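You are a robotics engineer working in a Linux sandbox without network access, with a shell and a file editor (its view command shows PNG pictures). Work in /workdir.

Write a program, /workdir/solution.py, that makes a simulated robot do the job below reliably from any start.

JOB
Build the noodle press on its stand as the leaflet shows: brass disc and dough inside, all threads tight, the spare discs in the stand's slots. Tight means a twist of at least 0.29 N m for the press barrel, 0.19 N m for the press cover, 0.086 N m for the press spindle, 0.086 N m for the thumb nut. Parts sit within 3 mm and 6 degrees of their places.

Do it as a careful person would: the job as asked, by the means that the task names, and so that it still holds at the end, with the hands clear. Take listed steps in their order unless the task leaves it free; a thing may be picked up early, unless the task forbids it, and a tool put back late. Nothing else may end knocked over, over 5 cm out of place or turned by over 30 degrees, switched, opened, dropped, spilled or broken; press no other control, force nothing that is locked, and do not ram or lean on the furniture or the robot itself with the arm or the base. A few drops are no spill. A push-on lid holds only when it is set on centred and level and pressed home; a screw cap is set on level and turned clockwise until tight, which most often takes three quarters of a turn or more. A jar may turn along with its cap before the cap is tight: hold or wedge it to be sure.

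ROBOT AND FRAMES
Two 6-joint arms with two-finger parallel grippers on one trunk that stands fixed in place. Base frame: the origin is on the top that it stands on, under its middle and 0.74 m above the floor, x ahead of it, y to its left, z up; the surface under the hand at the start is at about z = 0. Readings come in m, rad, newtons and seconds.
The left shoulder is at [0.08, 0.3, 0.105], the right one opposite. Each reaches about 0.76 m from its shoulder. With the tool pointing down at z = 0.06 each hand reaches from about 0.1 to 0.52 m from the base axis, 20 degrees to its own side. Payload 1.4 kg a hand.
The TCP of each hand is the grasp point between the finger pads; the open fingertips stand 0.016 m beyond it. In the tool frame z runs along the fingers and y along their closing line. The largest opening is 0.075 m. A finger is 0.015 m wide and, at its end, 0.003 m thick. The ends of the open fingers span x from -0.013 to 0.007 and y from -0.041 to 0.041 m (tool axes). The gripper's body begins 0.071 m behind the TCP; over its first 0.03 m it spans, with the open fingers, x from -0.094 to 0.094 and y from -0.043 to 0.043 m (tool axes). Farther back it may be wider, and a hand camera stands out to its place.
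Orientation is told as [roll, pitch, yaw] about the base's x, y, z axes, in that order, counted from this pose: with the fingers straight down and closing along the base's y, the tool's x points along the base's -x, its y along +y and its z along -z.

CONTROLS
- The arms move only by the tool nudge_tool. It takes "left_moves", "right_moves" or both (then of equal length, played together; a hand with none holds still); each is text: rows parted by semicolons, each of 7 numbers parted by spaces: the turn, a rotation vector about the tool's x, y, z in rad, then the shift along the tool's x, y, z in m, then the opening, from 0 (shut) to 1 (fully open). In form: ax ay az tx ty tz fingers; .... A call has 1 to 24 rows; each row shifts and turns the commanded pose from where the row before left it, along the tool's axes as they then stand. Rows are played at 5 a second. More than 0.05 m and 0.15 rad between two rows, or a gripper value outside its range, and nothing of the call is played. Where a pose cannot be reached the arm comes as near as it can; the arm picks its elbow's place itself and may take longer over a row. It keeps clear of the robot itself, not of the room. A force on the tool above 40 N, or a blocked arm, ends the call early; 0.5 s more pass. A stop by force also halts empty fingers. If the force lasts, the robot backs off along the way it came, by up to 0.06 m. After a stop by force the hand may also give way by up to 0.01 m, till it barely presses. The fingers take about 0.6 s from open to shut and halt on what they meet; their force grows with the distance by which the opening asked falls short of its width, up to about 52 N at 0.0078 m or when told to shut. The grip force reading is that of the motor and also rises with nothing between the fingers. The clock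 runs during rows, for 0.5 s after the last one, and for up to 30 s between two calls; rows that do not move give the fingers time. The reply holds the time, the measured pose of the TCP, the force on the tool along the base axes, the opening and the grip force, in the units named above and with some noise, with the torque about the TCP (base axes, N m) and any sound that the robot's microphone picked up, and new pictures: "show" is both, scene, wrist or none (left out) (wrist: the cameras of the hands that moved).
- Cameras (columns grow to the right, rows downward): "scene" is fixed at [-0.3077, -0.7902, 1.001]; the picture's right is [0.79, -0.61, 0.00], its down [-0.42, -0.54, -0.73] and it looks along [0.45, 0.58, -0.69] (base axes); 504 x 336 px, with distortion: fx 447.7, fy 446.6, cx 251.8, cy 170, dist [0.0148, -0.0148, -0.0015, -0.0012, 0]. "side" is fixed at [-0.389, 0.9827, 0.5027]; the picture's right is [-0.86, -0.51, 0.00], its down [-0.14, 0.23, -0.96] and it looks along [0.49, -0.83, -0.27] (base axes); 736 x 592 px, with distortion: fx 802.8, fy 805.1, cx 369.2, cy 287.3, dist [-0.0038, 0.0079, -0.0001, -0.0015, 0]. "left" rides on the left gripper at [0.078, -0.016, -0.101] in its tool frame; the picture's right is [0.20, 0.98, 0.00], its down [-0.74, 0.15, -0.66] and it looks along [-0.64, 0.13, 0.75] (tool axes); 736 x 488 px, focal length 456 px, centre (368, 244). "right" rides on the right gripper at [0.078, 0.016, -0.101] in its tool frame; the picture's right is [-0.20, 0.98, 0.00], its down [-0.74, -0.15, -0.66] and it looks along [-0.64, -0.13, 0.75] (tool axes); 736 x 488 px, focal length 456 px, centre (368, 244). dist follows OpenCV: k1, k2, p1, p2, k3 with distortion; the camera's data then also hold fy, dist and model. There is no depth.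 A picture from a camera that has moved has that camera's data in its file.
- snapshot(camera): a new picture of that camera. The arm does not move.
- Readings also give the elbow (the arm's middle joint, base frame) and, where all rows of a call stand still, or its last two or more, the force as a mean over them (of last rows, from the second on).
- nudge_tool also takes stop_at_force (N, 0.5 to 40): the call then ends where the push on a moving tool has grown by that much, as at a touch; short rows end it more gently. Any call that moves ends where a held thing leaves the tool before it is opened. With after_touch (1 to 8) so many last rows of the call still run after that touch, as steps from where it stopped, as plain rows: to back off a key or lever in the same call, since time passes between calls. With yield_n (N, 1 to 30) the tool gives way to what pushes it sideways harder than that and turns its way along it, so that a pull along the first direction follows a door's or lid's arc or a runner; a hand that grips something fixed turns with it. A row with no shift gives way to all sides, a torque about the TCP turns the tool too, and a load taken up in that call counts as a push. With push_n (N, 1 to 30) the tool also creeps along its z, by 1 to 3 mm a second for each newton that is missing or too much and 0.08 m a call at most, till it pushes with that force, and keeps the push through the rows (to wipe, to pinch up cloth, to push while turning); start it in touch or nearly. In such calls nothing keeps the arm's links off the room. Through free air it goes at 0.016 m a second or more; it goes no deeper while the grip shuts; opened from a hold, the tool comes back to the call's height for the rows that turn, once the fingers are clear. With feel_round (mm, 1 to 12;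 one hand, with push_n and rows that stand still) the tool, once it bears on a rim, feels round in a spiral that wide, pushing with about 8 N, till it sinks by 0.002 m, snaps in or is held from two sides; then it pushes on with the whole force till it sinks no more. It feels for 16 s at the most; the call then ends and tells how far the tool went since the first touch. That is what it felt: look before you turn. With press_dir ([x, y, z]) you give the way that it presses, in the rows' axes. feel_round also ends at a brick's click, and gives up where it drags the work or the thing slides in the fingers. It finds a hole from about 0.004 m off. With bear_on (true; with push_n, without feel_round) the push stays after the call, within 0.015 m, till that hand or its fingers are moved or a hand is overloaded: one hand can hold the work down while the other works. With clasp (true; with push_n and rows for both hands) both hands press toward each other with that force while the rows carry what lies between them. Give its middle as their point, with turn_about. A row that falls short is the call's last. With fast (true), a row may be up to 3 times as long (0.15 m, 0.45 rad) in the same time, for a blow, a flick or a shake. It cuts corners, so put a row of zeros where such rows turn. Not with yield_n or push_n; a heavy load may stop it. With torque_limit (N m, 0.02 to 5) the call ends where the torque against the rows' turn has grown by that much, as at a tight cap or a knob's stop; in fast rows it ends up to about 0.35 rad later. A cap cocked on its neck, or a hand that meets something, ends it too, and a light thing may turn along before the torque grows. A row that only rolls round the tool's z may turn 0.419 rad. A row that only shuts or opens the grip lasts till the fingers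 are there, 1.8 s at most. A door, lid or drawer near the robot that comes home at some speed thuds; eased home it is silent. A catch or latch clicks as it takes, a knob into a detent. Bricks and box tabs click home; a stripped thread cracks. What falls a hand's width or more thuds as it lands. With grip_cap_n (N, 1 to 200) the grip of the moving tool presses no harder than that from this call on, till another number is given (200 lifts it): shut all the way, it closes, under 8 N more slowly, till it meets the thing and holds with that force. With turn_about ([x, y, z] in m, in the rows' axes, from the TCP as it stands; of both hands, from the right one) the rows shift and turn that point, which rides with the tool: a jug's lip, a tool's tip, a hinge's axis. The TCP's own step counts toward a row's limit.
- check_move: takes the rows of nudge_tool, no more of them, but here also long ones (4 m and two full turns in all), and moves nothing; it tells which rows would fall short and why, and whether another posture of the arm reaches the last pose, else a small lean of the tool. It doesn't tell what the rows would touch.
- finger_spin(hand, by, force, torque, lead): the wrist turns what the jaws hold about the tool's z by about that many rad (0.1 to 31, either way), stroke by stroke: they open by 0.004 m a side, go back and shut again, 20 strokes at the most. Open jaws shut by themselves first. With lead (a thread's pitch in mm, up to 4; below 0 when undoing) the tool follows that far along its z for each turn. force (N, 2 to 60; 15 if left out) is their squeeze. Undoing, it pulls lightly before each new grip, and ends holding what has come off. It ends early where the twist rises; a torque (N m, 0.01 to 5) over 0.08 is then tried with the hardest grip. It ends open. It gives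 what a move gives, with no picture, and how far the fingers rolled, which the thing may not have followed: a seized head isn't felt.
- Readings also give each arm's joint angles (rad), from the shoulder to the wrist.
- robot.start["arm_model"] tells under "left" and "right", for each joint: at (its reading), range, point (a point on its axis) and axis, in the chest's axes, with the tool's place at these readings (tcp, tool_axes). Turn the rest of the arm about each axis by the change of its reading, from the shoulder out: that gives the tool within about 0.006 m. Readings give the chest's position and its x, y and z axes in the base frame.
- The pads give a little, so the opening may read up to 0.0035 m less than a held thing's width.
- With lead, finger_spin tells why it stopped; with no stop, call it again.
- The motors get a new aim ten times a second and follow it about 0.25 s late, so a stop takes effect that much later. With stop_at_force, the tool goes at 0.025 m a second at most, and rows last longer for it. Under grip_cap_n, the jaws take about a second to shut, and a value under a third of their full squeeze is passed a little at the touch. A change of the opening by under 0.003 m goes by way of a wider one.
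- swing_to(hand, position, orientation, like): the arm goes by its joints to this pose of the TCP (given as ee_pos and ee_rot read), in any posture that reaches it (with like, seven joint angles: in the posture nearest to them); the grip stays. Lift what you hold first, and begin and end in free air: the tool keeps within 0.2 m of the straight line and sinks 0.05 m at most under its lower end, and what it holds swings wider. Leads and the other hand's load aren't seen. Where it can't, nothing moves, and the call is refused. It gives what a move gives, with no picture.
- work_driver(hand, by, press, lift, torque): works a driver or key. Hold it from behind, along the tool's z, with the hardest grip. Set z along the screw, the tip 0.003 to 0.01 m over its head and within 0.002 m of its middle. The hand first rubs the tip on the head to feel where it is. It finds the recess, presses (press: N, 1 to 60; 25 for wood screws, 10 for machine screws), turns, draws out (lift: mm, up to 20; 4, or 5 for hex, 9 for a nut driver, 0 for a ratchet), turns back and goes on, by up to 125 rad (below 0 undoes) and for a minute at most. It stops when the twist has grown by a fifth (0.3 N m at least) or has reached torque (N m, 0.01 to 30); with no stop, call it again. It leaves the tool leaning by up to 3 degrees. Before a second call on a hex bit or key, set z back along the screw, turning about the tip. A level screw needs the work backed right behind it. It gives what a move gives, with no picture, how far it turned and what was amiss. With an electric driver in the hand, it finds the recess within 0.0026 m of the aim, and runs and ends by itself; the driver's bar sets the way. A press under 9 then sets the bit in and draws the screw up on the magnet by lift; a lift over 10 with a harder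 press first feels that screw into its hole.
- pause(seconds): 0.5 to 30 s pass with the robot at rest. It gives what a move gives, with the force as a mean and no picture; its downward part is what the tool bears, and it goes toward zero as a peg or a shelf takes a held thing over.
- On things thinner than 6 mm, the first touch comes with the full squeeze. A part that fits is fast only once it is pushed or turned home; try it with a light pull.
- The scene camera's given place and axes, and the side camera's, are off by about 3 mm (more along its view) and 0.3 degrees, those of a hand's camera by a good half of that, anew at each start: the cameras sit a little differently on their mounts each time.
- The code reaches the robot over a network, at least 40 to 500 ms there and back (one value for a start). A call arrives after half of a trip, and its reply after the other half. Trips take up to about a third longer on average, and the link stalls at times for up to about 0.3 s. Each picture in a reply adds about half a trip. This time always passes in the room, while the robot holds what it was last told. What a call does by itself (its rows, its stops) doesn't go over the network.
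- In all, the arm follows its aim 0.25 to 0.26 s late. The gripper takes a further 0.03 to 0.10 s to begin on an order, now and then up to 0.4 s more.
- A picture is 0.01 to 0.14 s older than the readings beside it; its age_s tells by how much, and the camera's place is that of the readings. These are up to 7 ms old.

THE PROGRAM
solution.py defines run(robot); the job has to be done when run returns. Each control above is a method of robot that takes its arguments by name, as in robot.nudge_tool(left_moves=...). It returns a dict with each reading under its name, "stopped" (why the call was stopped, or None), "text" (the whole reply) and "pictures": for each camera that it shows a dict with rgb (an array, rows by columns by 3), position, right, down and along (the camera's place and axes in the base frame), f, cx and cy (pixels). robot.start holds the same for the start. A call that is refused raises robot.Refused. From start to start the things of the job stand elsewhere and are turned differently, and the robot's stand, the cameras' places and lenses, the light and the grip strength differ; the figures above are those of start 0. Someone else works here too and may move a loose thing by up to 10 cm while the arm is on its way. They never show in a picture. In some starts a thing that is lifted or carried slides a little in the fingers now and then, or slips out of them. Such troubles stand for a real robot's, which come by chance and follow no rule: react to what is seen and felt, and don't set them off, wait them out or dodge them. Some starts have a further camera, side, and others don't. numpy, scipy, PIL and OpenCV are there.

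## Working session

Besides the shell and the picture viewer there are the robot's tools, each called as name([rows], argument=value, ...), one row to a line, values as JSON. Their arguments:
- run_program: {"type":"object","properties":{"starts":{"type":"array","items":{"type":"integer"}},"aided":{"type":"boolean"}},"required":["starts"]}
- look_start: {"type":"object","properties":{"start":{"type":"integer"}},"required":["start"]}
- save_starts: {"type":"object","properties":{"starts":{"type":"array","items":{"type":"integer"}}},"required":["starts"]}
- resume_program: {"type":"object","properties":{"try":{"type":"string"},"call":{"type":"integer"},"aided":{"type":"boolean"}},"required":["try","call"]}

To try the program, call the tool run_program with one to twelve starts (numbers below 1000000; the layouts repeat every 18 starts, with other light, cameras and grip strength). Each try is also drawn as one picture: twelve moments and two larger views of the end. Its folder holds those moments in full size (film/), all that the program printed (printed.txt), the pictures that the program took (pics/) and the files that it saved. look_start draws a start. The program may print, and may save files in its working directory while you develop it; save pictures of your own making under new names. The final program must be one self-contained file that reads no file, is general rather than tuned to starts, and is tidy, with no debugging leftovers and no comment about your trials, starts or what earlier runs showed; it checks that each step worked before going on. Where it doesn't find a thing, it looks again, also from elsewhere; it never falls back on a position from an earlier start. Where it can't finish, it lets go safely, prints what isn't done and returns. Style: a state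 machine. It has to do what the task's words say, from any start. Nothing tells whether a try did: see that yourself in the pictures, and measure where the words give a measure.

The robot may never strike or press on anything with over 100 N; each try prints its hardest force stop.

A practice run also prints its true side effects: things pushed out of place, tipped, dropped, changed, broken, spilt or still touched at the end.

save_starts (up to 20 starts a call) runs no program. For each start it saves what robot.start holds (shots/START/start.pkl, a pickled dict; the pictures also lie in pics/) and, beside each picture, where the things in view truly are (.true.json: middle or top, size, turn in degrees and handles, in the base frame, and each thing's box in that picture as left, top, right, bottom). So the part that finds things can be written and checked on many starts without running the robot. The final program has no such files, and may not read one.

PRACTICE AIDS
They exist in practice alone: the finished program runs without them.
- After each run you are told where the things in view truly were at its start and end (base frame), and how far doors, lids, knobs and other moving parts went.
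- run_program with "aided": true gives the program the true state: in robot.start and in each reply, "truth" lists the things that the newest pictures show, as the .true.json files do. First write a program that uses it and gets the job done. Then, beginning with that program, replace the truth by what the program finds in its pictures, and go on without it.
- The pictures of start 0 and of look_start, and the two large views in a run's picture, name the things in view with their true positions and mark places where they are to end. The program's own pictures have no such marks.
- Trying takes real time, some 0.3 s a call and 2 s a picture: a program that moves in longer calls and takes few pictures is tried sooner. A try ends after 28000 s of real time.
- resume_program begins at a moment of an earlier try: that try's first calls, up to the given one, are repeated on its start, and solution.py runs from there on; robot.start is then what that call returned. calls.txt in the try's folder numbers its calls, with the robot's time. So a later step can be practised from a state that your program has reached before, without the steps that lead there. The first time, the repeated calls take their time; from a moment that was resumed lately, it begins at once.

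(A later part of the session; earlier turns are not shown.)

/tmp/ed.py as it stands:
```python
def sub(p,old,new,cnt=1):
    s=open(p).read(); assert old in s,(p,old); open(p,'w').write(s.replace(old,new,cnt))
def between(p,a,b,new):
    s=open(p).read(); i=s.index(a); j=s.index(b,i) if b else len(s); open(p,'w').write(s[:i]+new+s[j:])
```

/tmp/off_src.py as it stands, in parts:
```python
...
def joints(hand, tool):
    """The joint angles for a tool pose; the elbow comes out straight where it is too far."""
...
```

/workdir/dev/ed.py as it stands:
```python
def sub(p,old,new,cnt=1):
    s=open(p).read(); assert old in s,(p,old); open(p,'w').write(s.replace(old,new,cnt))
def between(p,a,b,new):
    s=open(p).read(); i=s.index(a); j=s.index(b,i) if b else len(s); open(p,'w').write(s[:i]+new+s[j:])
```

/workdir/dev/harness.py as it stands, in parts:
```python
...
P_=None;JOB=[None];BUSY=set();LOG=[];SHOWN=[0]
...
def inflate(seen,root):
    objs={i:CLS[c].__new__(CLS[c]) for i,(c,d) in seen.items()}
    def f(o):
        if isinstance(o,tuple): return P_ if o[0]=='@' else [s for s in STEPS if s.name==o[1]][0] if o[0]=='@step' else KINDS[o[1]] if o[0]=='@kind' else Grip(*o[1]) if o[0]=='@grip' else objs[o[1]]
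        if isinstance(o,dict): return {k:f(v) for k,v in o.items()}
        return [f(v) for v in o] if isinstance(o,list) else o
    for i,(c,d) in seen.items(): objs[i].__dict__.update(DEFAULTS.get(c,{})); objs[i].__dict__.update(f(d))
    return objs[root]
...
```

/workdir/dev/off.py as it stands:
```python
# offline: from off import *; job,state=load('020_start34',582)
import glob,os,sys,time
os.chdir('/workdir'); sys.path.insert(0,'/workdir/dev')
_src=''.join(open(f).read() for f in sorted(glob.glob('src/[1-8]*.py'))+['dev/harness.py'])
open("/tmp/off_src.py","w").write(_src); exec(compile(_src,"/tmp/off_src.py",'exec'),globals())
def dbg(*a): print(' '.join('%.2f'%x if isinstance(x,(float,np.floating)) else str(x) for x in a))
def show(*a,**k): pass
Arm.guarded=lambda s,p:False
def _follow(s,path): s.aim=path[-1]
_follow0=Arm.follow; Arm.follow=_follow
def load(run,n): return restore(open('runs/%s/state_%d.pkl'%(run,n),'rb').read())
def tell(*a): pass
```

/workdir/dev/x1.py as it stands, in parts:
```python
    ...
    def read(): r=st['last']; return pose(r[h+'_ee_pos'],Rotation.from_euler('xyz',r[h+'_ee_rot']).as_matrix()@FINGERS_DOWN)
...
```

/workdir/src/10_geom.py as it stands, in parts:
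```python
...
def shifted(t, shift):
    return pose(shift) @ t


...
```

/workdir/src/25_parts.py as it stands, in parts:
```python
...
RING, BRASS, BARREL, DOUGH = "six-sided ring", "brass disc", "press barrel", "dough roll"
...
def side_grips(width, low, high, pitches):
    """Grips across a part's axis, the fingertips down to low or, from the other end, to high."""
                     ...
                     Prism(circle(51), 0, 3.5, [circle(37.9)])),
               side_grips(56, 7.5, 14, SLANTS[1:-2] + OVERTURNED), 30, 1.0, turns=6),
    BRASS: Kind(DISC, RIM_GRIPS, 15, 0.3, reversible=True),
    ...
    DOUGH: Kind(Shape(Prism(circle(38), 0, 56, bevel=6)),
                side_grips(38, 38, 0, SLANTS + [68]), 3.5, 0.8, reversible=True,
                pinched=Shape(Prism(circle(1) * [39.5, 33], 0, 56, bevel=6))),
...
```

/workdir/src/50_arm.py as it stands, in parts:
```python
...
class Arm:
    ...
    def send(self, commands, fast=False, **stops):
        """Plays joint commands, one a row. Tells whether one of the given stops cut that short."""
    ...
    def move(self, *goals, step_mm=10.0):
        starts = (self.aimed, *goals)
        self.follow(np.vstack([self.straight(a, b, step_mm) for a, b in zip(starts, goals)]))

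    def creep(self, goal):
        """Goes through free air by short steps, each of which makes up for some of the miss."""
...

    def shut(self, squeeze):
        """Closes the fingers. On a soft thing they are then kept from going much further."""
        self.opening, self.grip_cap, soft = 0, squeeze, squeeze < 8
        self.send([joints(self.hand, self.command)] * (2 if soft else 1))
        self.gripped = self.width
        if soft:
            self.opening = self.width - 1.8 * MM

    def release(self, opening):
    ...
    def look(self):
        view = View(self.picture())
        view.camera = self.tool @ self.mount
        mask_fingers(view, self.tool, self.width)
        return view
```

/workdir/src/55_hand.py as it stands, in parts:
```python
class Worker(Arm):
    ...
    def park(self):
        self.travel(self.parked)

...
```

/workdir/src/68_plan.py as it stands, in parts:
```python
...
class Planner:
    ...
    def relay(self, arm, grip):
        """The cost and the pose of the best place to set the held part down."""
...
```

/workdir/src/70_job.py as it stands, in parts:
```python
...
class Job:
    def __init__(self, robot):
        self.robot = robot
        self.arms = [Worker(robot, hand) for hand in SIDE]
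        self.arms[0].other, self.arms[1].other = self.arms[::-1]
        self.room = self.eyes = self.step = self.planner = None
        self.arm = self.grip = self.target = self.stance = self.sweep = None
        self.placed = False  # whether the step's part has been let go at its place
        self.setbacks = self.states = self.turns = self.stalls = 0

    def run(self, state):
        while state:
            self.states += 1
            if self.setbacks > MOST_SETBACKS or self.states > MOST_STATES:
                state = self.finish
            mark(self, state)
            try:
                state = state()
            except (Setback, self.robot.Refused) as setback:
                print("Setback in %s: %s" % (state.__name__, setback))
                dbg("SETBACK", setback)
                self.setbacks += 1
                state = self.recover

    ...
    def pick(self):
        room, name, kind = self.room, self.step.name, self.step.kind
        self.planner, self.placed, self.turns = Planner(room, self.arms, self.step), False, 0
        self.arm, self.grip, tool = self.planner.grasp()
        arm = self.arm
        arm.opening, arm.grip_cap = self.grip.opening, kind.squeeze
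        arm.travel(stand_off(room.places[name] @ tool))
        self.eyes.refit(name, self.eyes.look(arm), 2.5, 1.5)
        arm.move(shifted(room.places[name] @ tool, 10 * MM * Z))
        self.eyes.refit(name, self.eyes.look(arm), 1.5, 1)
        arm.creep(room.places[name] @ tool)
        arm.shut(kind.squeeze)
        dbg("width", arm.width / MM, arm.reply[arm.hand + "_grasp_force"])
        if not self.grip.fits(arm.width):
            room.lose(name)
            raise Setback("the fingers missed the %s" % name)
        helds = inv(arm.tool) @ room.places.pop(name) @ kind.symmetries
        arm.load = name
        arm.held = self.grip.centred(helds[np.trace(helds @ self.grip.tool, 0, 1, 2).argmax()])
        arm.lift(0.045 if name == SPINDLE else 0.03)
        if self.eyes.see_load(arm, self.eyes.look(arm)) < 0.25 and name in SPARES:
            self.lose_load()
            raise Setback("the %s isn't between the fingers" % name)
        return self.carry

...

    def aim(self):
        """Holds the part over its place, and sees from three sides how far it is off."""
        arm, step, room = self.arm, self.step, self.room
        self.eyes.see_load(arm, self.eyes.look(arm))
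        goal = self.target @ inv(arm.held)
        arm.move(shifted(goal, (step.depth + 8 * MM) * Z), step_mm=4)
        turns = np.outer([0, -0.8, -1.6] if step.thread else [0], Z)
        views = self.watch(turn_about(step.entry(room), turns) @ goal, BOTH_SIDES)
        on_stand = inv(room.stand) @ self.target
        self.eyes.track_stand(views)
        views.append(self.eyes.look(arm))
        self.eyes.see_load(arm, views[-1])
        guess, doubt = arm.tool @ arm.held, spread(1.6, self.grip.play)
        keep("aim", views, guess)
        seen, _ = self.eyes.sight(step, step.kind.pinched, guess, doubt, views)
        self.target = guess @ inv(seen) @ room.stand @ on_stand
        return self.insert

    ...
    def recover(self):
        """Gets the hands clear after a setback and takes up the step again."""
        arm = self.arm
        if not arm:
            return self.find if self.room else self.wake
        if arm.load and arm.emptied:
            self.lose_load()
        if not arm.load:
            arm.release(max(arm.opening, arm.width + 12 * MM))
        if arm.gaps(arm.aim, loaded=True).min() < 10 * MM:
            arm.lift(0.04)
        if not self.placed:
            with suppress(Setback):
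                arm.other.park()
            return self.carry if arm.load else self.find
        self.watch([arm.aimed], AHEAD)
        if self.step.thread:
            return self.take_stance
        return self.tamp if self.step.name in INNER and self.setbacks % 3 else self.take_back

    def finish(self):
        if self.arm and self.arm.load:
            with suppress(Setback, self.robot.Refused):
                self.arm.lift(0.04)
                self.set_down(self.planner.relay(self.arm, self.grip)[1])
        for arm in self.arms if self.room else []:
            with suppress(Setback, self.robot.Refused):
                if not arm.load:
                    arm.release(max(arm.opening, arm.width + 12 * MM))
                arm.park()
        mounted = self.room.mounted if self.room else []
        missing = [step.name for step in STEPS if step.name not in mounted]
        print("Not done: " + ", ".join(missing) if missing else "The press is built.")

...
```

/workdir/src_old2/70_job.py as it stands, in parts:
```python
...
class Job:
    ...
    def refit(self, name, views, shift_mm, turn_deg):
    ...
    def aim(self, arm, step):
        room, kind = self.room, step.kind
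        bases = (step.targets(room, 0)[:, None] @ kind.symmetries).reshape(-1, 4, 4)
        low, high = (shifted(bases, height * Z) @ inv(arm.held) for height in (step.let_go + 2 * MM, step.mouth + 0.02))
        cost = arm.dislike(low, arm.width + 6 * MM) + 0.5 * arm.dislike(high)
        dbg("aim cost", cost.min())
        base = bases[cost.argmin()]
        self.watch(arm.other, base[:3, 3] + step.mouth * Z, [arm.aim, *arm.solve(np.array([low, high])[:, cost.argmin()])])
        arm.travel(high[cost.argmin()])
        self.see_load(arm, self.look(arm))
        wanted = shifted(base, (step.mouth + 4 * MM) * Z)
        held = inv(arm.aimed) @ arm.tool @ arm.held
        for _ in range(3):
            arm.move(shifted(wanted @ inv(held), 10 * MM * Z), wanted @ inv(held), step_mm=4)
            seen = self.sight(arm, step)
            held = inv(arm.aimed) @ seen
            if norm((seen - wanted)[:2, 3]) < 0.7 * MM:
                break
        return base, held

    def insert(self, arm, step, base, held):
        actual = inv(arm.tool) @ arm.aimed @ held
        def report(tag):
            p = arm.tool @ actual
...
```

```bash
cd /workdir && rm -rf src_old10 && cp -r src src_old10 && cd dev && python3 - <<'EOF'
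from ed import *
sub('../src/25_parts.py','side_grips(56, 7.5, 14,','side_grips(56, 9, 14,')
sub('../src/25_parts.py','SLANTS + [68]), 3.5, 0.8,','SLANTS + [68]), 2.2, 0.8,')
sub('../src/50_arm.py','''        """Closes the fingers. On a soft thing they are then kept from going much further."""
        self.opening, self.grip_cap, soft = 0, squeeze, squeeze < 8
        self.send([joints(self.hand, self.command)] * (2 if soft else 1))
        self.gripped = self.width
        if soft:
            self.opening = self.width - 1.8 * MM
''','''        self.opening, self.grip_cap = opening, squeeze
        self.send([joints(self.hand, self.command)] * rows)
        self.gripped = self.width

    def pinch(self, squeeze, grip):
        """Closes the fingers on a soft thing no further than it bears, anew if they barely hold."""
        for _ in range(4):
            self.shut(squeeze, grip.opening, rows=2)
            self.shut(squeeze, grip.width - 8.4 * MM, rows=5)
            if self.width < grip.width - 4.8 * MM:
                break
''')
sub('../src/50_arm.py','def shut(self, squeeze):','def shut(self, squeeze, opening=0.0, rows=1):')
sub('../src/70_job.py','''        arm.move(shifted(room.places[name] @ tool, 10 * MM * Z))
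        self.eyes.refit(name, self.eyes.look(arm), 1.5, 1)
        arm.creep(room.places[name] @ tool)
        arm.shut(kind.squeeze)
''','''        for _ in range(3):
            arm.move(shifted(room.places[name] @ tool, 10 * MM * Z))
            self.eyes.refit(name, self.eyes.look(arm), 1.5, 1)
            arm.creep(room.places[name] @ tool)
            if norm((arm.tool - room.places[name] @ tool)[:3, 3] / [3, 3, 1.7]) < MM:
                break
        if name == DOUGH:
            arm.pinch(kind.squeeze, self.grip)
        else:
            arm.shut(kind.squeeze)
''')
sub('../src/70_job.py','''        if not self.placed:
            with suppress(Setback):
                arm.other.park()
            return self.carry if arm.load else self.find
''','''        if not self.placed:
            with suppress(Setback):
                arm.other.park()
            if not arm.load:
                return self.find
            return self.carry if self.setbacks % 3 else self.give_up_grip
''')
sub('../src/70_job.py','''    def aim(self):
''','''    def give_up_grip(self):
        """Looks for a place to set down a part that this grip hasn't got into its place."""
        cost, self.target = self.planner.relay(self.arm, self.grip)
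        return self.regrip if cost < np.inf else self.carry

    def aim(self):
''')
sub('../src/70_job.py','except (Setback, self.robot.Refused) as setback:','except (Setback, self.robot.Refused, np.linalg.LinAlgError) as setback:')
EOF
cd .. && cat mk.sh && cat dev/harness.py | head -90 && cat dev/y1.py
```

```text
#!/bin/bash
# mk.sh experiment.py [state.pkl]
cd /workdir
cat src/[1-8]*.py dev/harness.py > solution.py
if [ -n "$2" ]; then python3 -c "
import base64,zlib,sys
print('STATE=%r'%base64.b64encode(open('$2','rb').read()).decode())" >> solution.py; fi
for f in $1; do cat dev/$f.py >> solution.py; done
python3 -m py_compile solution.py
# ---- development harness ----
import pickle,base64,zlib,traceback,time,os
np.set_printoptions(precision=2,suppress=True,linewidth=200)
U=np.array([MM]*3+[DEG]*3)
def tilt(place): return np.arccos(np.clip(place[2,2],-1,1))
class Proxy:
    def __init__(s,r,n=0): s.r=r;s.start=r.start;s.Refused=r.Refused;s.n=n;s.t=r.start.get('time',0);s.truth={};s.note(r.start)
    def note(s,x):
        s.t=x.get('time',s.t)
        for t in x.get('truth') or []:
            o=s.truth.get(t['name']); s.truth[t['name']]=t
            if o and not (JOB[0] and JOB[0].step and JOB[0].step.name==t['name'] and STATE_[0]!='pick') and 'pakoda' not in t['name'] and norm(np.subtract(o['centre'],t['centre']))>0.0035: dbg('  !! MOVED',t['name'],o['centre'],t['centre'],t['yaw'],t['tilt'])
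    def __getattr__(s,k):
        f=getattr(s.r,k)
        def g(**a):
            x=f(**a);s.n+=1;s.note(x);s.last=x
            for line in x.get('text','').split('\n'):
                if k!='check_move' and any(w in line.lower() for w in('sound','heard','stopp','short','reach','clear of')): dbg('  !!',line[:300])
            return x
        return g
P_=None;JOB=[None];BUSY=set();LOG=[];SHOWN=[0]
def dbg(*a):
    LOG.append('%4d %5.0f '%(P_.n,P_.t)+' '.join('%.2f'%x if isinstance(x,(float,np.floating)) else str(x) for x in a))
    open('log.txt','a').write(LOG[-1]+'\n')
def show(tag,views,items,size=None):
    ims=[]
    sh,pl=items[0]; pts=apply(pl,sh.rows[:,:3]); c=(pts.max(0)+pts.min(0))/2; rad=size or max(norm(pts-c,axis=1).max()*1.5,0.035)
    for v in views[-3:]:
        r=rad*v.focal[0]/norm(c-v.eye); sc=160/r; u=v.project(c)
        M=np.array([[sc,0,160-sc*u[0]],[0,sc,160-sc*u[1]]]); im=cv2.warpAffine(np.ascontiguousarray(v.rgb[:,:,::-1]),M,(320,320),flags=cv2.INTER_CUBIC)
        for k,(s,p) in enumerate(items):
            q,_=v.contour(s,p); q=q[v.sees(q,items[:k]+items[k+1:])]
            for w in v.project(q)*sc+M[:,2]: cv2.circle(im,(int(round(w[0])),int(round(w[1]))),1,[(0,255,0),(255,0,255),(255,255,0)][k%3],-1)
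        im=np.ascontiguousarray(im[::-1,::-1]); cv2.putText(im,'%d %s'%(P_.n,tag),(3,14),0,0.5,(0,0,255),1); ims.append(im)
    SHOWN[0]+=1; cv2.imwrite('d%04d_%03d_%s.jpg'%(P_.n,SHOWN[0],tag),np.hstack(ims))
def keep(tag,views,extra):
    o=[]
    for v in views:
        o.append((cv2.imencode('.jpg',v.rgb,[1,97])[1],cv2.imencode('.png',v.free)[1],v.camera,v.focal,v.centre,v.lens))
    seen={}; flatten(JOB[0],seen)
    pickle.dump((o,extra,zlib.compress(pickle.dumps((P_.n,seen,id(JOB[0]),STATE_[0],P_.truth)))),open('k_%s_%d.pkl'%(tag,P_.n),'wb'))
def kept(path):
    o,extra,blob=pickle.load(open(path,'rb')); V=[]
    for r,f,*rest in o:
        v=View.__new__(View); v.rgb=cv2.imdecode(r,1); v.free=cv2.imdecode(f,0); v.camera,v.focal,v.centre,v.lens=rest; v.edge_maps={}; V.append(v)
    job=restore(blob)[0]
    for v in V: v.blockers=[max(job.arms,key=lambda a:norm(apply(a.tool,a.mount[:3,3])-v.eye)*(1 if a is job.arm else 0.001)).body()] if job.arm else []
    return V,extra,job,pickle.loads(zlib.decompress(blob))[-1]
STATE_=['']
import io
CLS={c.__name__:c for c in(Job,Worker,Room,Eyes,Planner,Calibration)}
def flatten(o,seen):
    if o is P_: return ('@',)
    if isinstance(o,Step): return ('@step',o.name)
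    if isinstance(o,Kind): return ('@kind',[k for k in KINDS if KINDS[k] is o][0])
    if isinstance(o,Grip): return ('@grip',tuple(o))
    if type(o).__name__ in CLS:
        if id(o) not in seen: seen[id(o)]=None; seen[id(o)]=(type(o).__name__,{k:flatten(v,seen) for k,v in o.__dict__.items()})
        return ('@obj',id(o))
    if isinstance(o,dict): return {k:flatten(v,seen) for k,v in o.items() if k!='pictures'}
    if isinstance(o,(list,tuple)): return [flatten(v,seen) for v in o]
    return o
def inflate(seen,root):
    objs={i:CLS[c].__new__(CLS[c]) for i,(c,d) in seen.items()}
    def f(o):
        if isinstance(o,tuple): return P_ if o[0]=='@' else [s for s in STEPS if s.name==o[1]][0] if o[0]=='@step' else KINDS[o[1]] if o[0]=='@kind' else Grip(*o[1]) if o[0]=='@grip' else objs[o[1]]
        if isinstance(o,dict): return {k:f(v) for k,v in o.items()}
        return [f(v) for v in o] if isinstance(o,list) else o
    for i,(c,d) in seen.items(): objs[i].__dict__.update(DEFAULTS.get(c,{})); objs[i].__dict__.update(f(d))
    return objs[root]
DEFAULTS={}
HOOKS=[]
def mark(job,state):
    JOB[0]=job; STATE_[0]=state.__name__; seen={}; flatten(job,seen)
    dbg('==',state.__name__,job.step and job.step.name,'real %.0f'%(time.time()-T0))
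    if state.__name__ not in('find','wake'): open('state_%d.pkl'%P_.n,'wb').write(zlib.compress(pickle.dumps((P_.n,seen,id(job),state.__name__,P_.truth))))
    for h in HOOKS: h(job,state)
def restore(blob):
    n,seen,root,name,truth=pickle.loads(zlib.decompress(blob))
    if P_: P_.n=n; P_.truth={**truth,**P_.truth}
    job=inflate(seen,root); return job,getattr(job,name)
def tell(*names):
    o=[]
    for n in names:
        t=P_.truth.get(n)
        if t: o+=[n[-7:],(np.array(t['centre'][:2]+t['foot_top_z'])*1e3).round().astype(int),'yaw %d tilt %d'%(t['yaw'],t['tilt'])]
    if o: dbg('  TRUTH',*o)
T0=time.time()
SENT=[];_send=Arm.send
def send_(s,commands,**k):
def lost_hook(job,state):
    if state.__name__=='choose_step' and job.step and job.step.name not in SPARES and job.step.name in P_.truth:
        if norm(np.array(P_.truth[job.step.name]['centre'][:2])-job.room.stand[:2,3])>0.03: raise RuntimeError('LOST')
HOOKS.append(lost_hook)
def budget_hook(job,state):
    if job.setbacks>3 or job.states>40: raise RuntimeError('BUDGET')
HOOKS.append(budget_hook)
```

```bash
cd /workdir/dev && python3 - <<'EOF'
from ed import *
p='../src/70_job.py'
sub(p,'except (Setback, self.robot.Refused, np.linalg.LinAlgError) as setback:','except self.troubles as setback:')
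sub(p,'''        self.robot = robot
''','''        self.robot, self.troubles = robot, (Setback, robot.Refused, np.linalg.LinAlgError)
''')
s=open(p).read(); s=s.replace('suppress(Setback, self.robot.Refused)','suppress(*self.troubles)'); open(p,'w').write(s)
EOF
cd .. && ./mk.sh ""
```

```text
(no output)
```

run_program(starts=[216,217,219,220,223,224,228,225], aided=true)

```text
start 216: the program ran to its end; ended at 13 s after 10 calls; force stops 0; side effects: none; picture: runs/059_start216/film.png
truly, at the start (base frame, m): six-sided ring middle [0.361, 0.138, 0.02], turned 96.0 degrees; brass disc middle [0.3, 0.065, 0.021], turned -90.0 degrees; steel disc middle [0.201, -0.13, 0.035], turned 180.0 degrees; copper disc middle [0.201, -0.07, 0.035], turned 180.0 degrees; black disc middle [0.201, -0.1, 0.035], turned 180.0 degrees; dough roll middle [0.164, -0.029, 0.04], turned 9.0 degrees; piston middle [0.335, 0.242, 0.012], turned -42.0 degrees; cross handle middle [0.245, -0.355, 0.025], turned 0.0 degrees; press barrel middle [0.232, 0.253, 0.043], turned 74.0 degrees; press cover middle [0.147, -0.206, 0.021], turned -12.0 degrees; press spindle middle [0.375, -0.355, 0.064], turned -90.0 degrees; thumb nut middle [0.206, -0.308, 0.022], turned 70.0 degrees; egg pakoda middle [0.394, 0.371, 0.025], turned -60.0 degrees; red chutney pot middle [0.478, 0.371, 0.026], turned -90.0 degrees; egg pakoda middle [0.318, 0.371, 0.025], turned 160.0 degrees; platter middle [0.4, 0.41, 0.006], turned -90.0 degrees
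truly, at the end (base frame, m): six-sided ring middle [0.361, 0.138, 0.02], turned 96.0 degrees; brass disc middle [0.3, 0.065, 0.021], turned -90.0 degrees; steel disc middle [0.201, -0.13, 0.035], turned 180.0 degrees; copper disc middle [0.201, -0.07, 0.035], turned 180.0 degrees; black disc middle [0.201, -0.1, 0.035], turned 180.0 degrees; dough roll middle [0.164, -0.029, 0.04], turned 9.0 degrees; piston middle [0.335, 0.242, 0.012], turned -42.0 degrees; cross handle middle [0.245, -0.355, 0.025], turned 0.0 degrees; press barrel middle [0.232, 0.253, 0.043], turned 74.0 degrees; press cover middle [0.147, -0.206, 0.021], turned -12.0 degrees; press spindle middle [0.375, -0.355, 0.064], turned -90.0 degrees; thumb nut middle [0.206, -0.308, 0.022], turned 70.0 degrees; egg pakoda middle [0.318, 0.371, 0.025], turned 160.0 degrees; egg pakoda middle [0.394, 0.371, 0.025], turned -60.0 degrees; egg pakoda middle [0.318, 0.449, 0.025], turned 90.0 degrees; platter middle [0.4, 0.41, 0.006], turned -90.0 degrees
                                       ~~~~~~~~~~~~^^^^^^^^^^^^^^^^^^^^^^^^^^^^^^^^^^^^^^^^^^^^^
_pickle.PicklingError: Can't pickle <class '<run_path>.Setback'>: import of module '<run_path>' failed

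start 217: the program ran to its end; ended at 11 s after 10 calls; force stops 0; side effects: none; picture: runs/059_start217/film.png
truly, at the start (base frame, m): six-sided ring middle [0.268, 0.303, 0.02], turned -175.0 degrees; brass disc middle [0.35, 0.215, 0.021], turned -90.0 degrees; steel disc middle [0.251, 0.02, 0.035], turned -180.0 degrees; copper disc middle [0.251, 0.08, 0.035], turned 180.0 degrees; black disc middle [0.251, 0.05, 0.035], turned 180.0 degrees; dough roll middle [0.422, 0.393, 0.028], turned -56.0 degrees; piston middle [0.154, 0.2, 0.012], turned -20.0 degrees; cross handle middle [0.295, -0.205, 0.025], turned 0.0 degrees; press barrel middle [0.287, 0.378, 0.043], turned -86.0 degrees; press cover middle [0.153, -0.073, 0.013], turned 166.0 degrees; press spindle middle [0.425, -0.205, 0.064], turned -90.0 degrees; thumb nut middle [0.273, -0.043, 0.022], turned 153.0 degrees; egg pakoda middle [0.368, 0.521, 0.025], turned 160.0 degrees; egg pakoda middle [0.444, 0.521, 0.025], turned -60.0 degrees; bamboo parts board middle [0.34, 0.05, 0.02], turned -90.0 degrees; red chutney pot middle [0.528, 0.521, 0.026], turned -90.0 degrees
truly, at the end (base frame, m): six-sided ring middle [0.268, 0.303, 0.02], turned -175.0 degrees; brass disc middle [0.35, 0.215, 0.021], turned -90.0 degrees; steel disc middle [0.251, 0.02, 0.035], turned -180.0 degrees; copper disc middle [0.251, 0.08, 0.035], turned 180.0 degrees; black disc middle [0.251, 0.05, 0.035], turned 180.0 degrees; dough roll middle [0.422, 0.393, 0.028], turned -56.0 degrees; piston middle [0.154, 0.2, 0.012], turned -20.0 degrees; cross handle middle [0.295, -0.205, 0.025], turned 0.0 degrees; press barrel middle [0.287, 0.378, 0.043], turned -86.0 degrees; press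 cover middle [0.153, -0.073, 0.013], turned 166.0 degrees; press spindle middle [0.425, -0.205, 0.064], turned -90.0 degrees; thumb nut middle [0.273, -0.043, 0.022], turned 153.0 degrees; egg pakoda middle [0.368, 0.521, 0.025], turned 160.0 degrees; egg pakoda middle [0.444, 0.521, 0.025], turned -60.0 degrees; bamboo parts board middle [0.34, 0.05, 0.02], turned -90.0 degrees; press stand middle [0.38, 0.03, 0.031], turned -90.0 degrees
                                       ~~~~~~~~~~~~^^^^^^^^^^^^^^^^^^^^^^^^^^^^^^^^^^^^^^^^^^^^^
_pickle.PicklingError: Can't pickle <class '<run_path>.Setback'>: import of module '<run_path>' failed

start 219: the program ran to its end; ended at 10 s after 10 calls; force stops 0; side effects: none; picture: runs/059_start219/film.png
truly, at the start (base frame, m): six-sided ring middle [0.131, -0.102, 0.014], turned 51.0 degrees; brass disc middle [0.3, 0.165, 0.021], turned -90.0 degrees; steel disc middle [0.201, -0.03, 0.035], turned -180.0 degrees; copper disc middle [0.201, 0.03, 0.035], turned -180.0 degrees; black disc middle [0.201, 0.0, 0.035], turned -180.0 degrees; dough roll middle [0.138, 0.167, 0.028], turned 48.0 degrees; piston middle [0.263, 0.32, 0.012], turned 94.0 degrees; cross handle middle [0.245, -0.255, 0.025], turned 0.0 degrees; press barrel middle [0.366, 0.193, 0.055], turned 70.0 degrees; press cover middle [0.277, -0.338, 0.013], turned -45.0 degrees; press spindle middle [0.375, -0.255, 0.064], turned -90.0 degrees; thumb nut middle [0.414, 0.043, 0.022], turned 21.0 degrees; egg pakoda middle [0.394, 0.471, 0.025], turned -60.0 degrees; egg pakoda middle [0.318, 0.471, 0.025], turned 160.0 degrees; red chutney pot middle [0.478, 0.471, 0.026], turned -90.0 degrees; platter middle [0.4, 0.51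, 0.006], turned -90.0 degrees
truly, at the end (base frame, m): six-sided ring middle [0.131, -0.102, 0.014], turned 51.0 degrees; brass disc middle [0.3, 0.165, 0.021], turned -90.0 degrees; steel disc middle [0.201, -0.03, 0.035], turned -180.0 degrees; copper disc middle [0.201, 0.03, 0.035], turned -180.0 degrees; black disc middle [0.201, 0.0, 0.035], turned -180.0 degrees; dough roll middle [0.138, 0.167, 0.028], turned 48.0 degrees; piston middle [0.263, 0.32, 0.012], turned 94.0 degrees; cross handle middle [0.245, -0.255, 0.025], turned 0.0 degrees; press barrel middle [0.366, 0.193, 0.055], turned 70.0 degrees; press cover middle [0.277, -0.338, 0.013], turned -45.0 degrees; press spindle middle [0.375, -0.255, 0.064], turned -90.0 degrees; thumb nut middle [0.414, 0.043, 0.022], turned 21.0 degrees; egg pakoda middle [0.318, 0.471, 0.025], turned 160.0 degrees; egg pakoda middle [0.394, 0.471, 0.025], turned -60.0 degrees; red chutney pot middle [0.478, 0.471, 0.026], turned -90.0 degrees; platter middle [0.4, 0.51, 0.006], turned -90.0 degrees
                                       ~~~~~~~~~~~~^^^^^^^^^^^^^^^^^^^^^^^^^^^^^^^^^^^^^^^^^^^^^
_pickle.PicklingError: Can't pickle <class '<run_path>.Setback'>: import of module '<run_path>' failed

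start 220: the program ran to its end; ended at 14 s after 10 calls; force stops 0; side effects: none; picture: runs/059_start220/film.png
truly, at the start (base frame, m): six-sided ring middle [0.439, 0.089, 0.02], turned 94.0 degrees; brass disc middle [0.35, 0.115, 0.021], turned -90.0 degrees; steel disc middle [0.251, -0.08, 0.035], turned 180.0 degrees; copper disc middle [0.251, -0.02, 0.035], turned 180.0 degrees; black disc middle [0.251, -0.05, 0.035], turned 180.0 degrees; dough roll middle [0.25, 0.18, 0.04], turned -33.0 degrees; piston middle [0.356, 0.293, 0.012], turned -34.0 degrees; cross handle middle [0.295, -0.305, 0.025], turned 0.0 degrees; press barrel middle [0.494, 0.209, 0.043], turned 92.0 degrees; press cover middle [0.189, -0.234, 0.02], turned 49.0 degrees; press spindle middle [0.425, -0.305, 0.064], turned -90.0 degrees; thumb nut middle [0.449, -0.372, 0.01], turned -83.0 degrees; egg pakoda middle [0.368, 0.421, 0.025], turned 160.0 degrees; egg pakoda middle [0.444, 0.421, 0.025], turned -60.0 degrees; red chutney pot middle [0.528, 0.421, 0.026], turned -90.0 degrees; platter middle [0.45, 0.46, 0.006], turned -90.0 degrees
truly, at the end (base frame, m): six-sided ring middle [0.439, 0.089, 0.02], turned 94.0 degrees; brass disc middle [0.35, 0.115, 0.021], turned -90.0 degrees; steel disc middle [0.251, -0.08, 0.035], turned 180.0 degrees; copper disc middle [0.251, -0.02, 0.035], turned 180.0 degrees; black disc middle [0.251, -0.05, 0.035], turned 180.0 degrees; dough roll middle [0.25, 0.18, 0.04], turned -33.0 degrees; piston middle [0.356, 0.293, 0.012], turned -34.0 degrees; cross handle middle [0.295, -0.305, 0.025], turned 0.0 degrees; press barrel middle [0.494, 0.209, 0.043], turned 92.0 degrees; press cover middle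 [0.189, -0.234, 0.02], turned 49.0 degrees; press spindle middle [0.425, -0.305, 0.064], turned -90.0 degrees; thumb nut middle [0.449, -0.372, 0.01], turned -83.0 degrees; egg pakoda middle [0.368, 0.421, 0.025], turned 160.0 degrees; egg pakoda middle [0.444, 0.421, 0.025], turned -60.0 degrees; egg pakoda middle [0.368, 0.499, 0.025], turned 90.0 degrees; platter middle [0.45, 0.46, 0.006], turned -90.0 degrees
                                       ~~~~~~~~~~~~^^^^^^^^^^^^^^^^^^^^^^^^^^^^^^^^^^^^^^^^^^^^^
_pickle.PicklingError: Can't pickle <class '<run_path>.Setback'>: import of module '<run_path>' failed

start 223: the program ran to its end; ended at 12 s after 10 calls; force stops 0; side effects: none; picture: runs/059_start223/film.png
truly, at the start (base frame, m): six-sided ring middle [0.204, 0.11, 0.018], turned -72.0 degrees; brass disc middle [0.35, 0.115, 0.021], turned -90.0 degrees; steel disc middle [0.251, -0.08, 0.035], turned 180.0 degrees; copper disc middle [0.251, -0.02, 0.035], turned 180.0 degrees; black disc middle [0.251, -0.05, 0.035], turned 180.0 degrees; dough roll middle [0.405, 0.178, 0.04], turned -19.0 degrees; piston middle [0.177, -0.091, 0.012], turned -18.0 degrees; cross handle middle [0.295, -0.305, 0.025], turned 0.0 degrees; press barrel middle [0.193, 0.269, 0.043], turned 60.0 degrees; press cover middle [0.487, -0.351, 0.019], turned 5.0 degrees; press spindle middle [0.425, -0.305, 0.064], turned -90.0 degrees; thumb nut middle [0.465, -0.185, 0.022], turned -173.0 degrees; egg pakoda middle [0.368, 0.421, 0.025], turned 160.0 degrees; egg pakoda middle [0.444, 0.421, 0.025], turned -60.0 degrees; red chutney pot middle [0.528, 0.421, 0.026], turned -90.0 degrees; platter middle [0.45, 0.46, 0.006], turned -90.0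 degrees
truly, at the end (base frame, m): six-sided ring middle [0.204, 0.11, 0.018], turned -72.0 degrees; brass disc middle [0.35, 0.115, 0.021], turned -90.0 degrees; steel disc middle [0.251, -0.08, 0.035], turned 180.0 degrees; copper disc middle [0.251, -0.02, 0.035], turned 180.0 degrees; black disc middle [0.251, -0.05, 0.035], turned 180.0 degrees; dough roll middle [0.405, 0.178, 0.04], turned -19.0 degrees; piston middle [0.177, -0.091, 0.012], turned -18.0 degrees; cross handle middle [0.295, -0.305, 0.025], turned 0.0 degrees; press barrel middle [0.193, 0.269, 0.043], turned 60.0 degrees; press cover middle [0.487, -0.351, 0.019], turned 5.0 degrees; press spindle middle [0.425, -0.305, 0.064], turned -90.0 degrees; thumb nut middle [0.465, -0.185, 0.022], turned -173.0 degrees; egg pakoda middle [0.368, 0.421, 0.025], turned 160.0 degrees; egg pakoda middle [0.444, 0.421, 0.025], turned -60.0 degrees; egg pakoda middle [0.368, 0.499, 0.025], turned 90.0 degrees; platter middle [0.45, 0.46, 0.006], turned -90.0 degrees
                                       ~~~~~~~~~~~~^^^^^^^^^^^^^^^^^^^^^^^^^^^^^^^^^^^^^^^^^^^^^
_pickle.PicklingError: Can't pickle <class '<run_path>.Setback'>: import of module '<run_path>' failed

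start 224: the program ran to its end; ended at 14 s after 10 calls; force stops 0; side effects: none; picture: runs/059_start224/film.png
truly, at the start (base frame, m): six-sided ring middle [0.407, 0.162, 0.017], turned 145.0 degrees; brass disc middle [0.35, 0.015, 0.021], turned -90.0 degrees; steel disc middle [0.251, -0.18, 0.035], turned -180.0 degrees; copper disc middle [0.251, -0.12, 0.035], turned -180.0 degrees; black disc middle [0.251, -0.15, 0.035], turned -180.0 degrees; dough roll middle [0.302, 0.204, 0.028], turned 4.0 degrees; piston middle [0.16, -0.064, 0.012], turned -142.0 degrees; cross handle middle [0.295, -0.405, 0.025], turned 0.0 degrees; press barrel middle [0.187, 0.186, 0.024], turned 28.0 degrees; press cover middle [0.331, -0.484, 0.013], turned 125.0 degrees; press spindle middle [0.425, -0.405, 0.064], turned -90.0 degrees; thumb nut middle [0.509, -0.435, 0.01], turned 115.0 degrees; egg pakoda middle [0.368, 0.321, 0.025], turned 160.0 degrees; egg pakoda middle [0.444, 0.321, 0.025], turned -60.0 degrees; platter middle [0.45, 0.36, 0.006], turned -90.0 degrees; egg pakoda middle [0.368, 0.399, 0.025], turned 90.0 degrees
truly, at the end (base frame, m): six-sided ring middle [0.407, 0.162, 0.017], turned 145.0 degrees; brass disc middle [0.35, 0.015, 0.021], turned -90.0 degrees; steel disc middle [0.251, -0.18, 0.035], turned -180.0 degrees; copper disc middle [0.251, -0.12, 0.035], turned -180.0 degrees; black disc middle [0.251, -0.15, 0.035], turned -180.0 degrees; dough roll middle [0.302, 0.204, 0.028], turned 4.0 degrees; piston middle [0.16, -0.064, 0.012], turned -142.0 degrees; cross handle middle [0.295, -0.405, 0.025], turned 0.0 degrees; press barrel middle [0.187, 0.186, 0.024], turned 28.0 degrees; press cover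 middle [0.331, -0.484, 0.013], turned 125.0 degrees; press spindle middle [0.425, -0.405, 0.064], turned -90.0 degrees; thumb nut middle [0.509, -0.435, 0.01], turned 115.0 degrees; egg pakoda middle [0.368, 0.321, 0.025], turned 160.0 degrees; egg pakoda middle [0.368, 0.399, 0.025], turned 90.0 degrees; press stand middle [0.38, -0.17, 0.031], turned -90.0 degrees; egg pakoda middle [0.444, 0.321, 0.025], turned -60.0 degrees
                                       ~~~~~~~~~~~~^^^^^^^^^^^^^^^^^^^^^^^^^^^^^^^^^^^^^^^^^^^^^
_pickle.PicklingError: Can't pickle <class '<run_path>.Setback'>: import of module '<run_path>' failed

start 228: the program ran to its end; ended at 12 s after 10 calls; force stops 0; side effects: none; picture: runs/059_start228/film.png
truly, at the start (base frame, m): six-sided ring middle [0.176, 0.132, 0.02], turned -86.0 degrees; brass disc middle [0.3, 0.165, 0.021], turned -90.0 degrees; steel disc middle [0.201, -0.03, 0.035], turned 180.0 degrees; copper disc middle [0.201, 0.03, 0.035], turned 180.0 degrees; black disc middle [0.201, 0.0, 0.035], turned 180.0 degrees; dough roll middle [0.236, 0.354, 0.028], turned -145.0 degrees; piston middle [0.371, 0.35, 0.012], turned 178.0 degrees; cross handle middle [0.245, -0.255, 0.025], turned 0.0 degrees; press barrel middle [0.317, 0.357, 0.024], turned -2.0 degrees; press cover middle [0.435, -0.32, 0.019], turned -36.0 degrees; press spindle middle [0.375, -0.255, 0.064], turned -90.0 degrees; thumb nut middle [0.142, -0.186, 0.01], turned 79.0 degrees; egg pakoda middle [0.394, 0.471, 0.025], turned -60.0 degrees; red chutney pot middle [0.478, 0.471, 0.026], turned -90.0 degrees; egg pakoda middle [0.318, 0.471, 0.025], turned 160.0 degrees; platter middle [0.4, 0.51, 0.006], turned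 -90.0 degrees
truly, at the end (base frame, m): six-sided ring middle [0.176, 0.132, 0.02], turned -86.0 degrees; brass disc middle [0.3, 0.165, 0.021], turned -90.0 degrees; steel disc middle [0.201, -0.03, 0.035], turned 180.0 degrees; copper disc middle [0.201, 0.03, 0.035], turned 180.0 degrees; black disc middle [0.201, 0.0, 0.035], turned 180.0 degrees; dough roll middle [0.236, 0.354, 0.028], turned -145.0 degrees; piston middle [0.371, 0.35, 0.012], turned 178.0 degrees; cross handle middle [0.245, -0.255, 0.025], turned 0.0 degrees; press barrel middle [0.317, 0.357, 0.024], turned -2.0 degrees; press cover middle [0.435, -0.32, 0.019], turned -36.0 degrees; press spindle middle [0.375, -0.255, 0.064], turned -90.0 degrees; thumb nut middle [0.142, -0.186, 0.01], turned 79.0 degrees; egg pakoda middle [0.318, 0.471, 0.025], turned 160.0 degrees; egg pakoda middle [0.394, 0.471, 0.025], turned -60.0 degrees; red chutney pot middle [0.478, 0.471, 0.026], turned -90.0 degrees; platter middle [0.4, 0.51, 0.006], turned -90.0 degrees
                                       ~~~~~~~~~~~~^^^^^^^^^^^^^^^^^^^^^^^^^^^^^^^^^^^^^^^^^^^^^
_pickle.PicklingError: Can't pickle <class '<run_path>.Setback'>: import of module '<run_path>' failed

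start 225: the program ran to its end; ended at 12 s after 10 calls; force stops 0; side effects: none; picture: runs/059_start225/film.png
truly, at the start (base frame, m): six-sided ring middle [0.222, 0.198, 0.02], turned 30.0 degrees; brass disc middle [0.3, 0.065, 0.021], turned -90.0 degrees; steel disc middle [0.201, -0.13, 0.035], turned 180.0 degrees; copper disc middle [0.201, -0.07, 0.035], turned 180.0 degrees; black disc middle [0.201, -0.1, 0.035], turned 180.0 degrees; dough roll middle [0.13, -0.002, 0.028], turned -149.0 degrees; piston middle [0.388, 0.061, 0.024], turned -144.0 degrees; cross handle middle [0.245, -0.355, 0.025], turned 0.0 degrees; press barrel middle [0.316, 0.23, 0.043], turned -91.0 degrees; press cover middle [0.246, -0.29, 0.025], turned -156.0 degrees; press spindle middle [0.375, -0.355, 0.064], turned -90.0 degrees; thumb nut middle [0.395, -0.433, 0.01], turned 60.0 degrees; egg pakoda middle [0.394, 0.371, 0.025], turned -60.0 degrees; red chutney pot middle [0.478, 0.371, 0.026], turned -90.0 degrees; egg pakoda middle [0.318, 0.371, 0.025], turned 160.0 degrees; platter middle [0.4, 0.41, 0.006], turned -90.0 degrees
truly, at the end (base frame, m): six-sided ring middle [0.222, 0.198, 0.02], turned 30.0 degrees; brass disc middle [0.3, 0.065, 0.021], turned -90.0 degrees; steel disc middle [0.201, -0.13, 0.035], turned 180.0 degrees; copper disc middle [0.201, -0.07, 0.035], turned 180.0 degrees; black disc middle [0.201, -0.1, 0.035], turned 180.0 degrees; dough roll middle [0.13, -0.002, 0.028], turned -149.0 degrees; piston middle [0.388, 0.061, 0.024], turned -144.0 degrees; cross handle middle [0.245, -0.355, 0.025], turned 0.0 degrees; press barrel middle [0.316, 0.23, 0.043], turned -91.0 degrees; press cover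 middle [0.246, -0.29, 0.025], turned -156.0 degrees; press spindle middle [0.375, -0.355, 0.064], turned -90.0 degrees; thumb nut middle [0.395, -0.433, 0.01], turned 60.0 degrees; egg pakoda middle [0.318, 0.371, 0.025], turned 160.0 degrees; egg pakoda middle [0.394, 0.371, 0.025], turned -60.0 degrees; egg pakoda middle [0.318, 0.449, 0.025], turned 90.0 degrees; platter middle [0.4, 0.41, 0.006], turned -90.0 degrees
                                       ~~~~~~~~~~~~^^^^^^^^^^^^^^^^^^^^^^^^^^^^^^^^^^^^^^^^^^^^^
_pickle.PicklingError: Can't pickle <class '<run_path>.Setback'>: import of module '<run_path>' failed
```

```bash
cd /workdir/dev && python3 - <<'EOF'
from ed import *
sub('harness.py',"for k,v in o.__dict__.items()})","for k,v in o.__dict__.items() if k!='troubles'})")
sub('harness.py',"job=inflate(seen,root); return","job=inflate(seen,root); job.troubles=(Setback,P_.Refused) if P_ else (Setback,); return")
EOF
cd .. && ./mk.sh "" && cd dev && export OMP_NUM_THREADS=1 OPENBLAS_NUM_THREADS=1 && timeout 200 python3 mock.py "[3]" 1 2>&1 | tail -3 | cut -c1-200
```

```text
3 12 |rin r7/1 |dis l4/2 |bar l22/0 Sl30,130/2 |rol r30/0 w21~ |pis l22/1 |cov r22/2 Sl37,130/2 |spi r37/0 Sr59,119/2 |han sq3 r8/6 l37/2 |nut l45/3 Sr59,119/3 |dis r9/2 |dis r14/1 w22~ |dis r14/1 w24
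```

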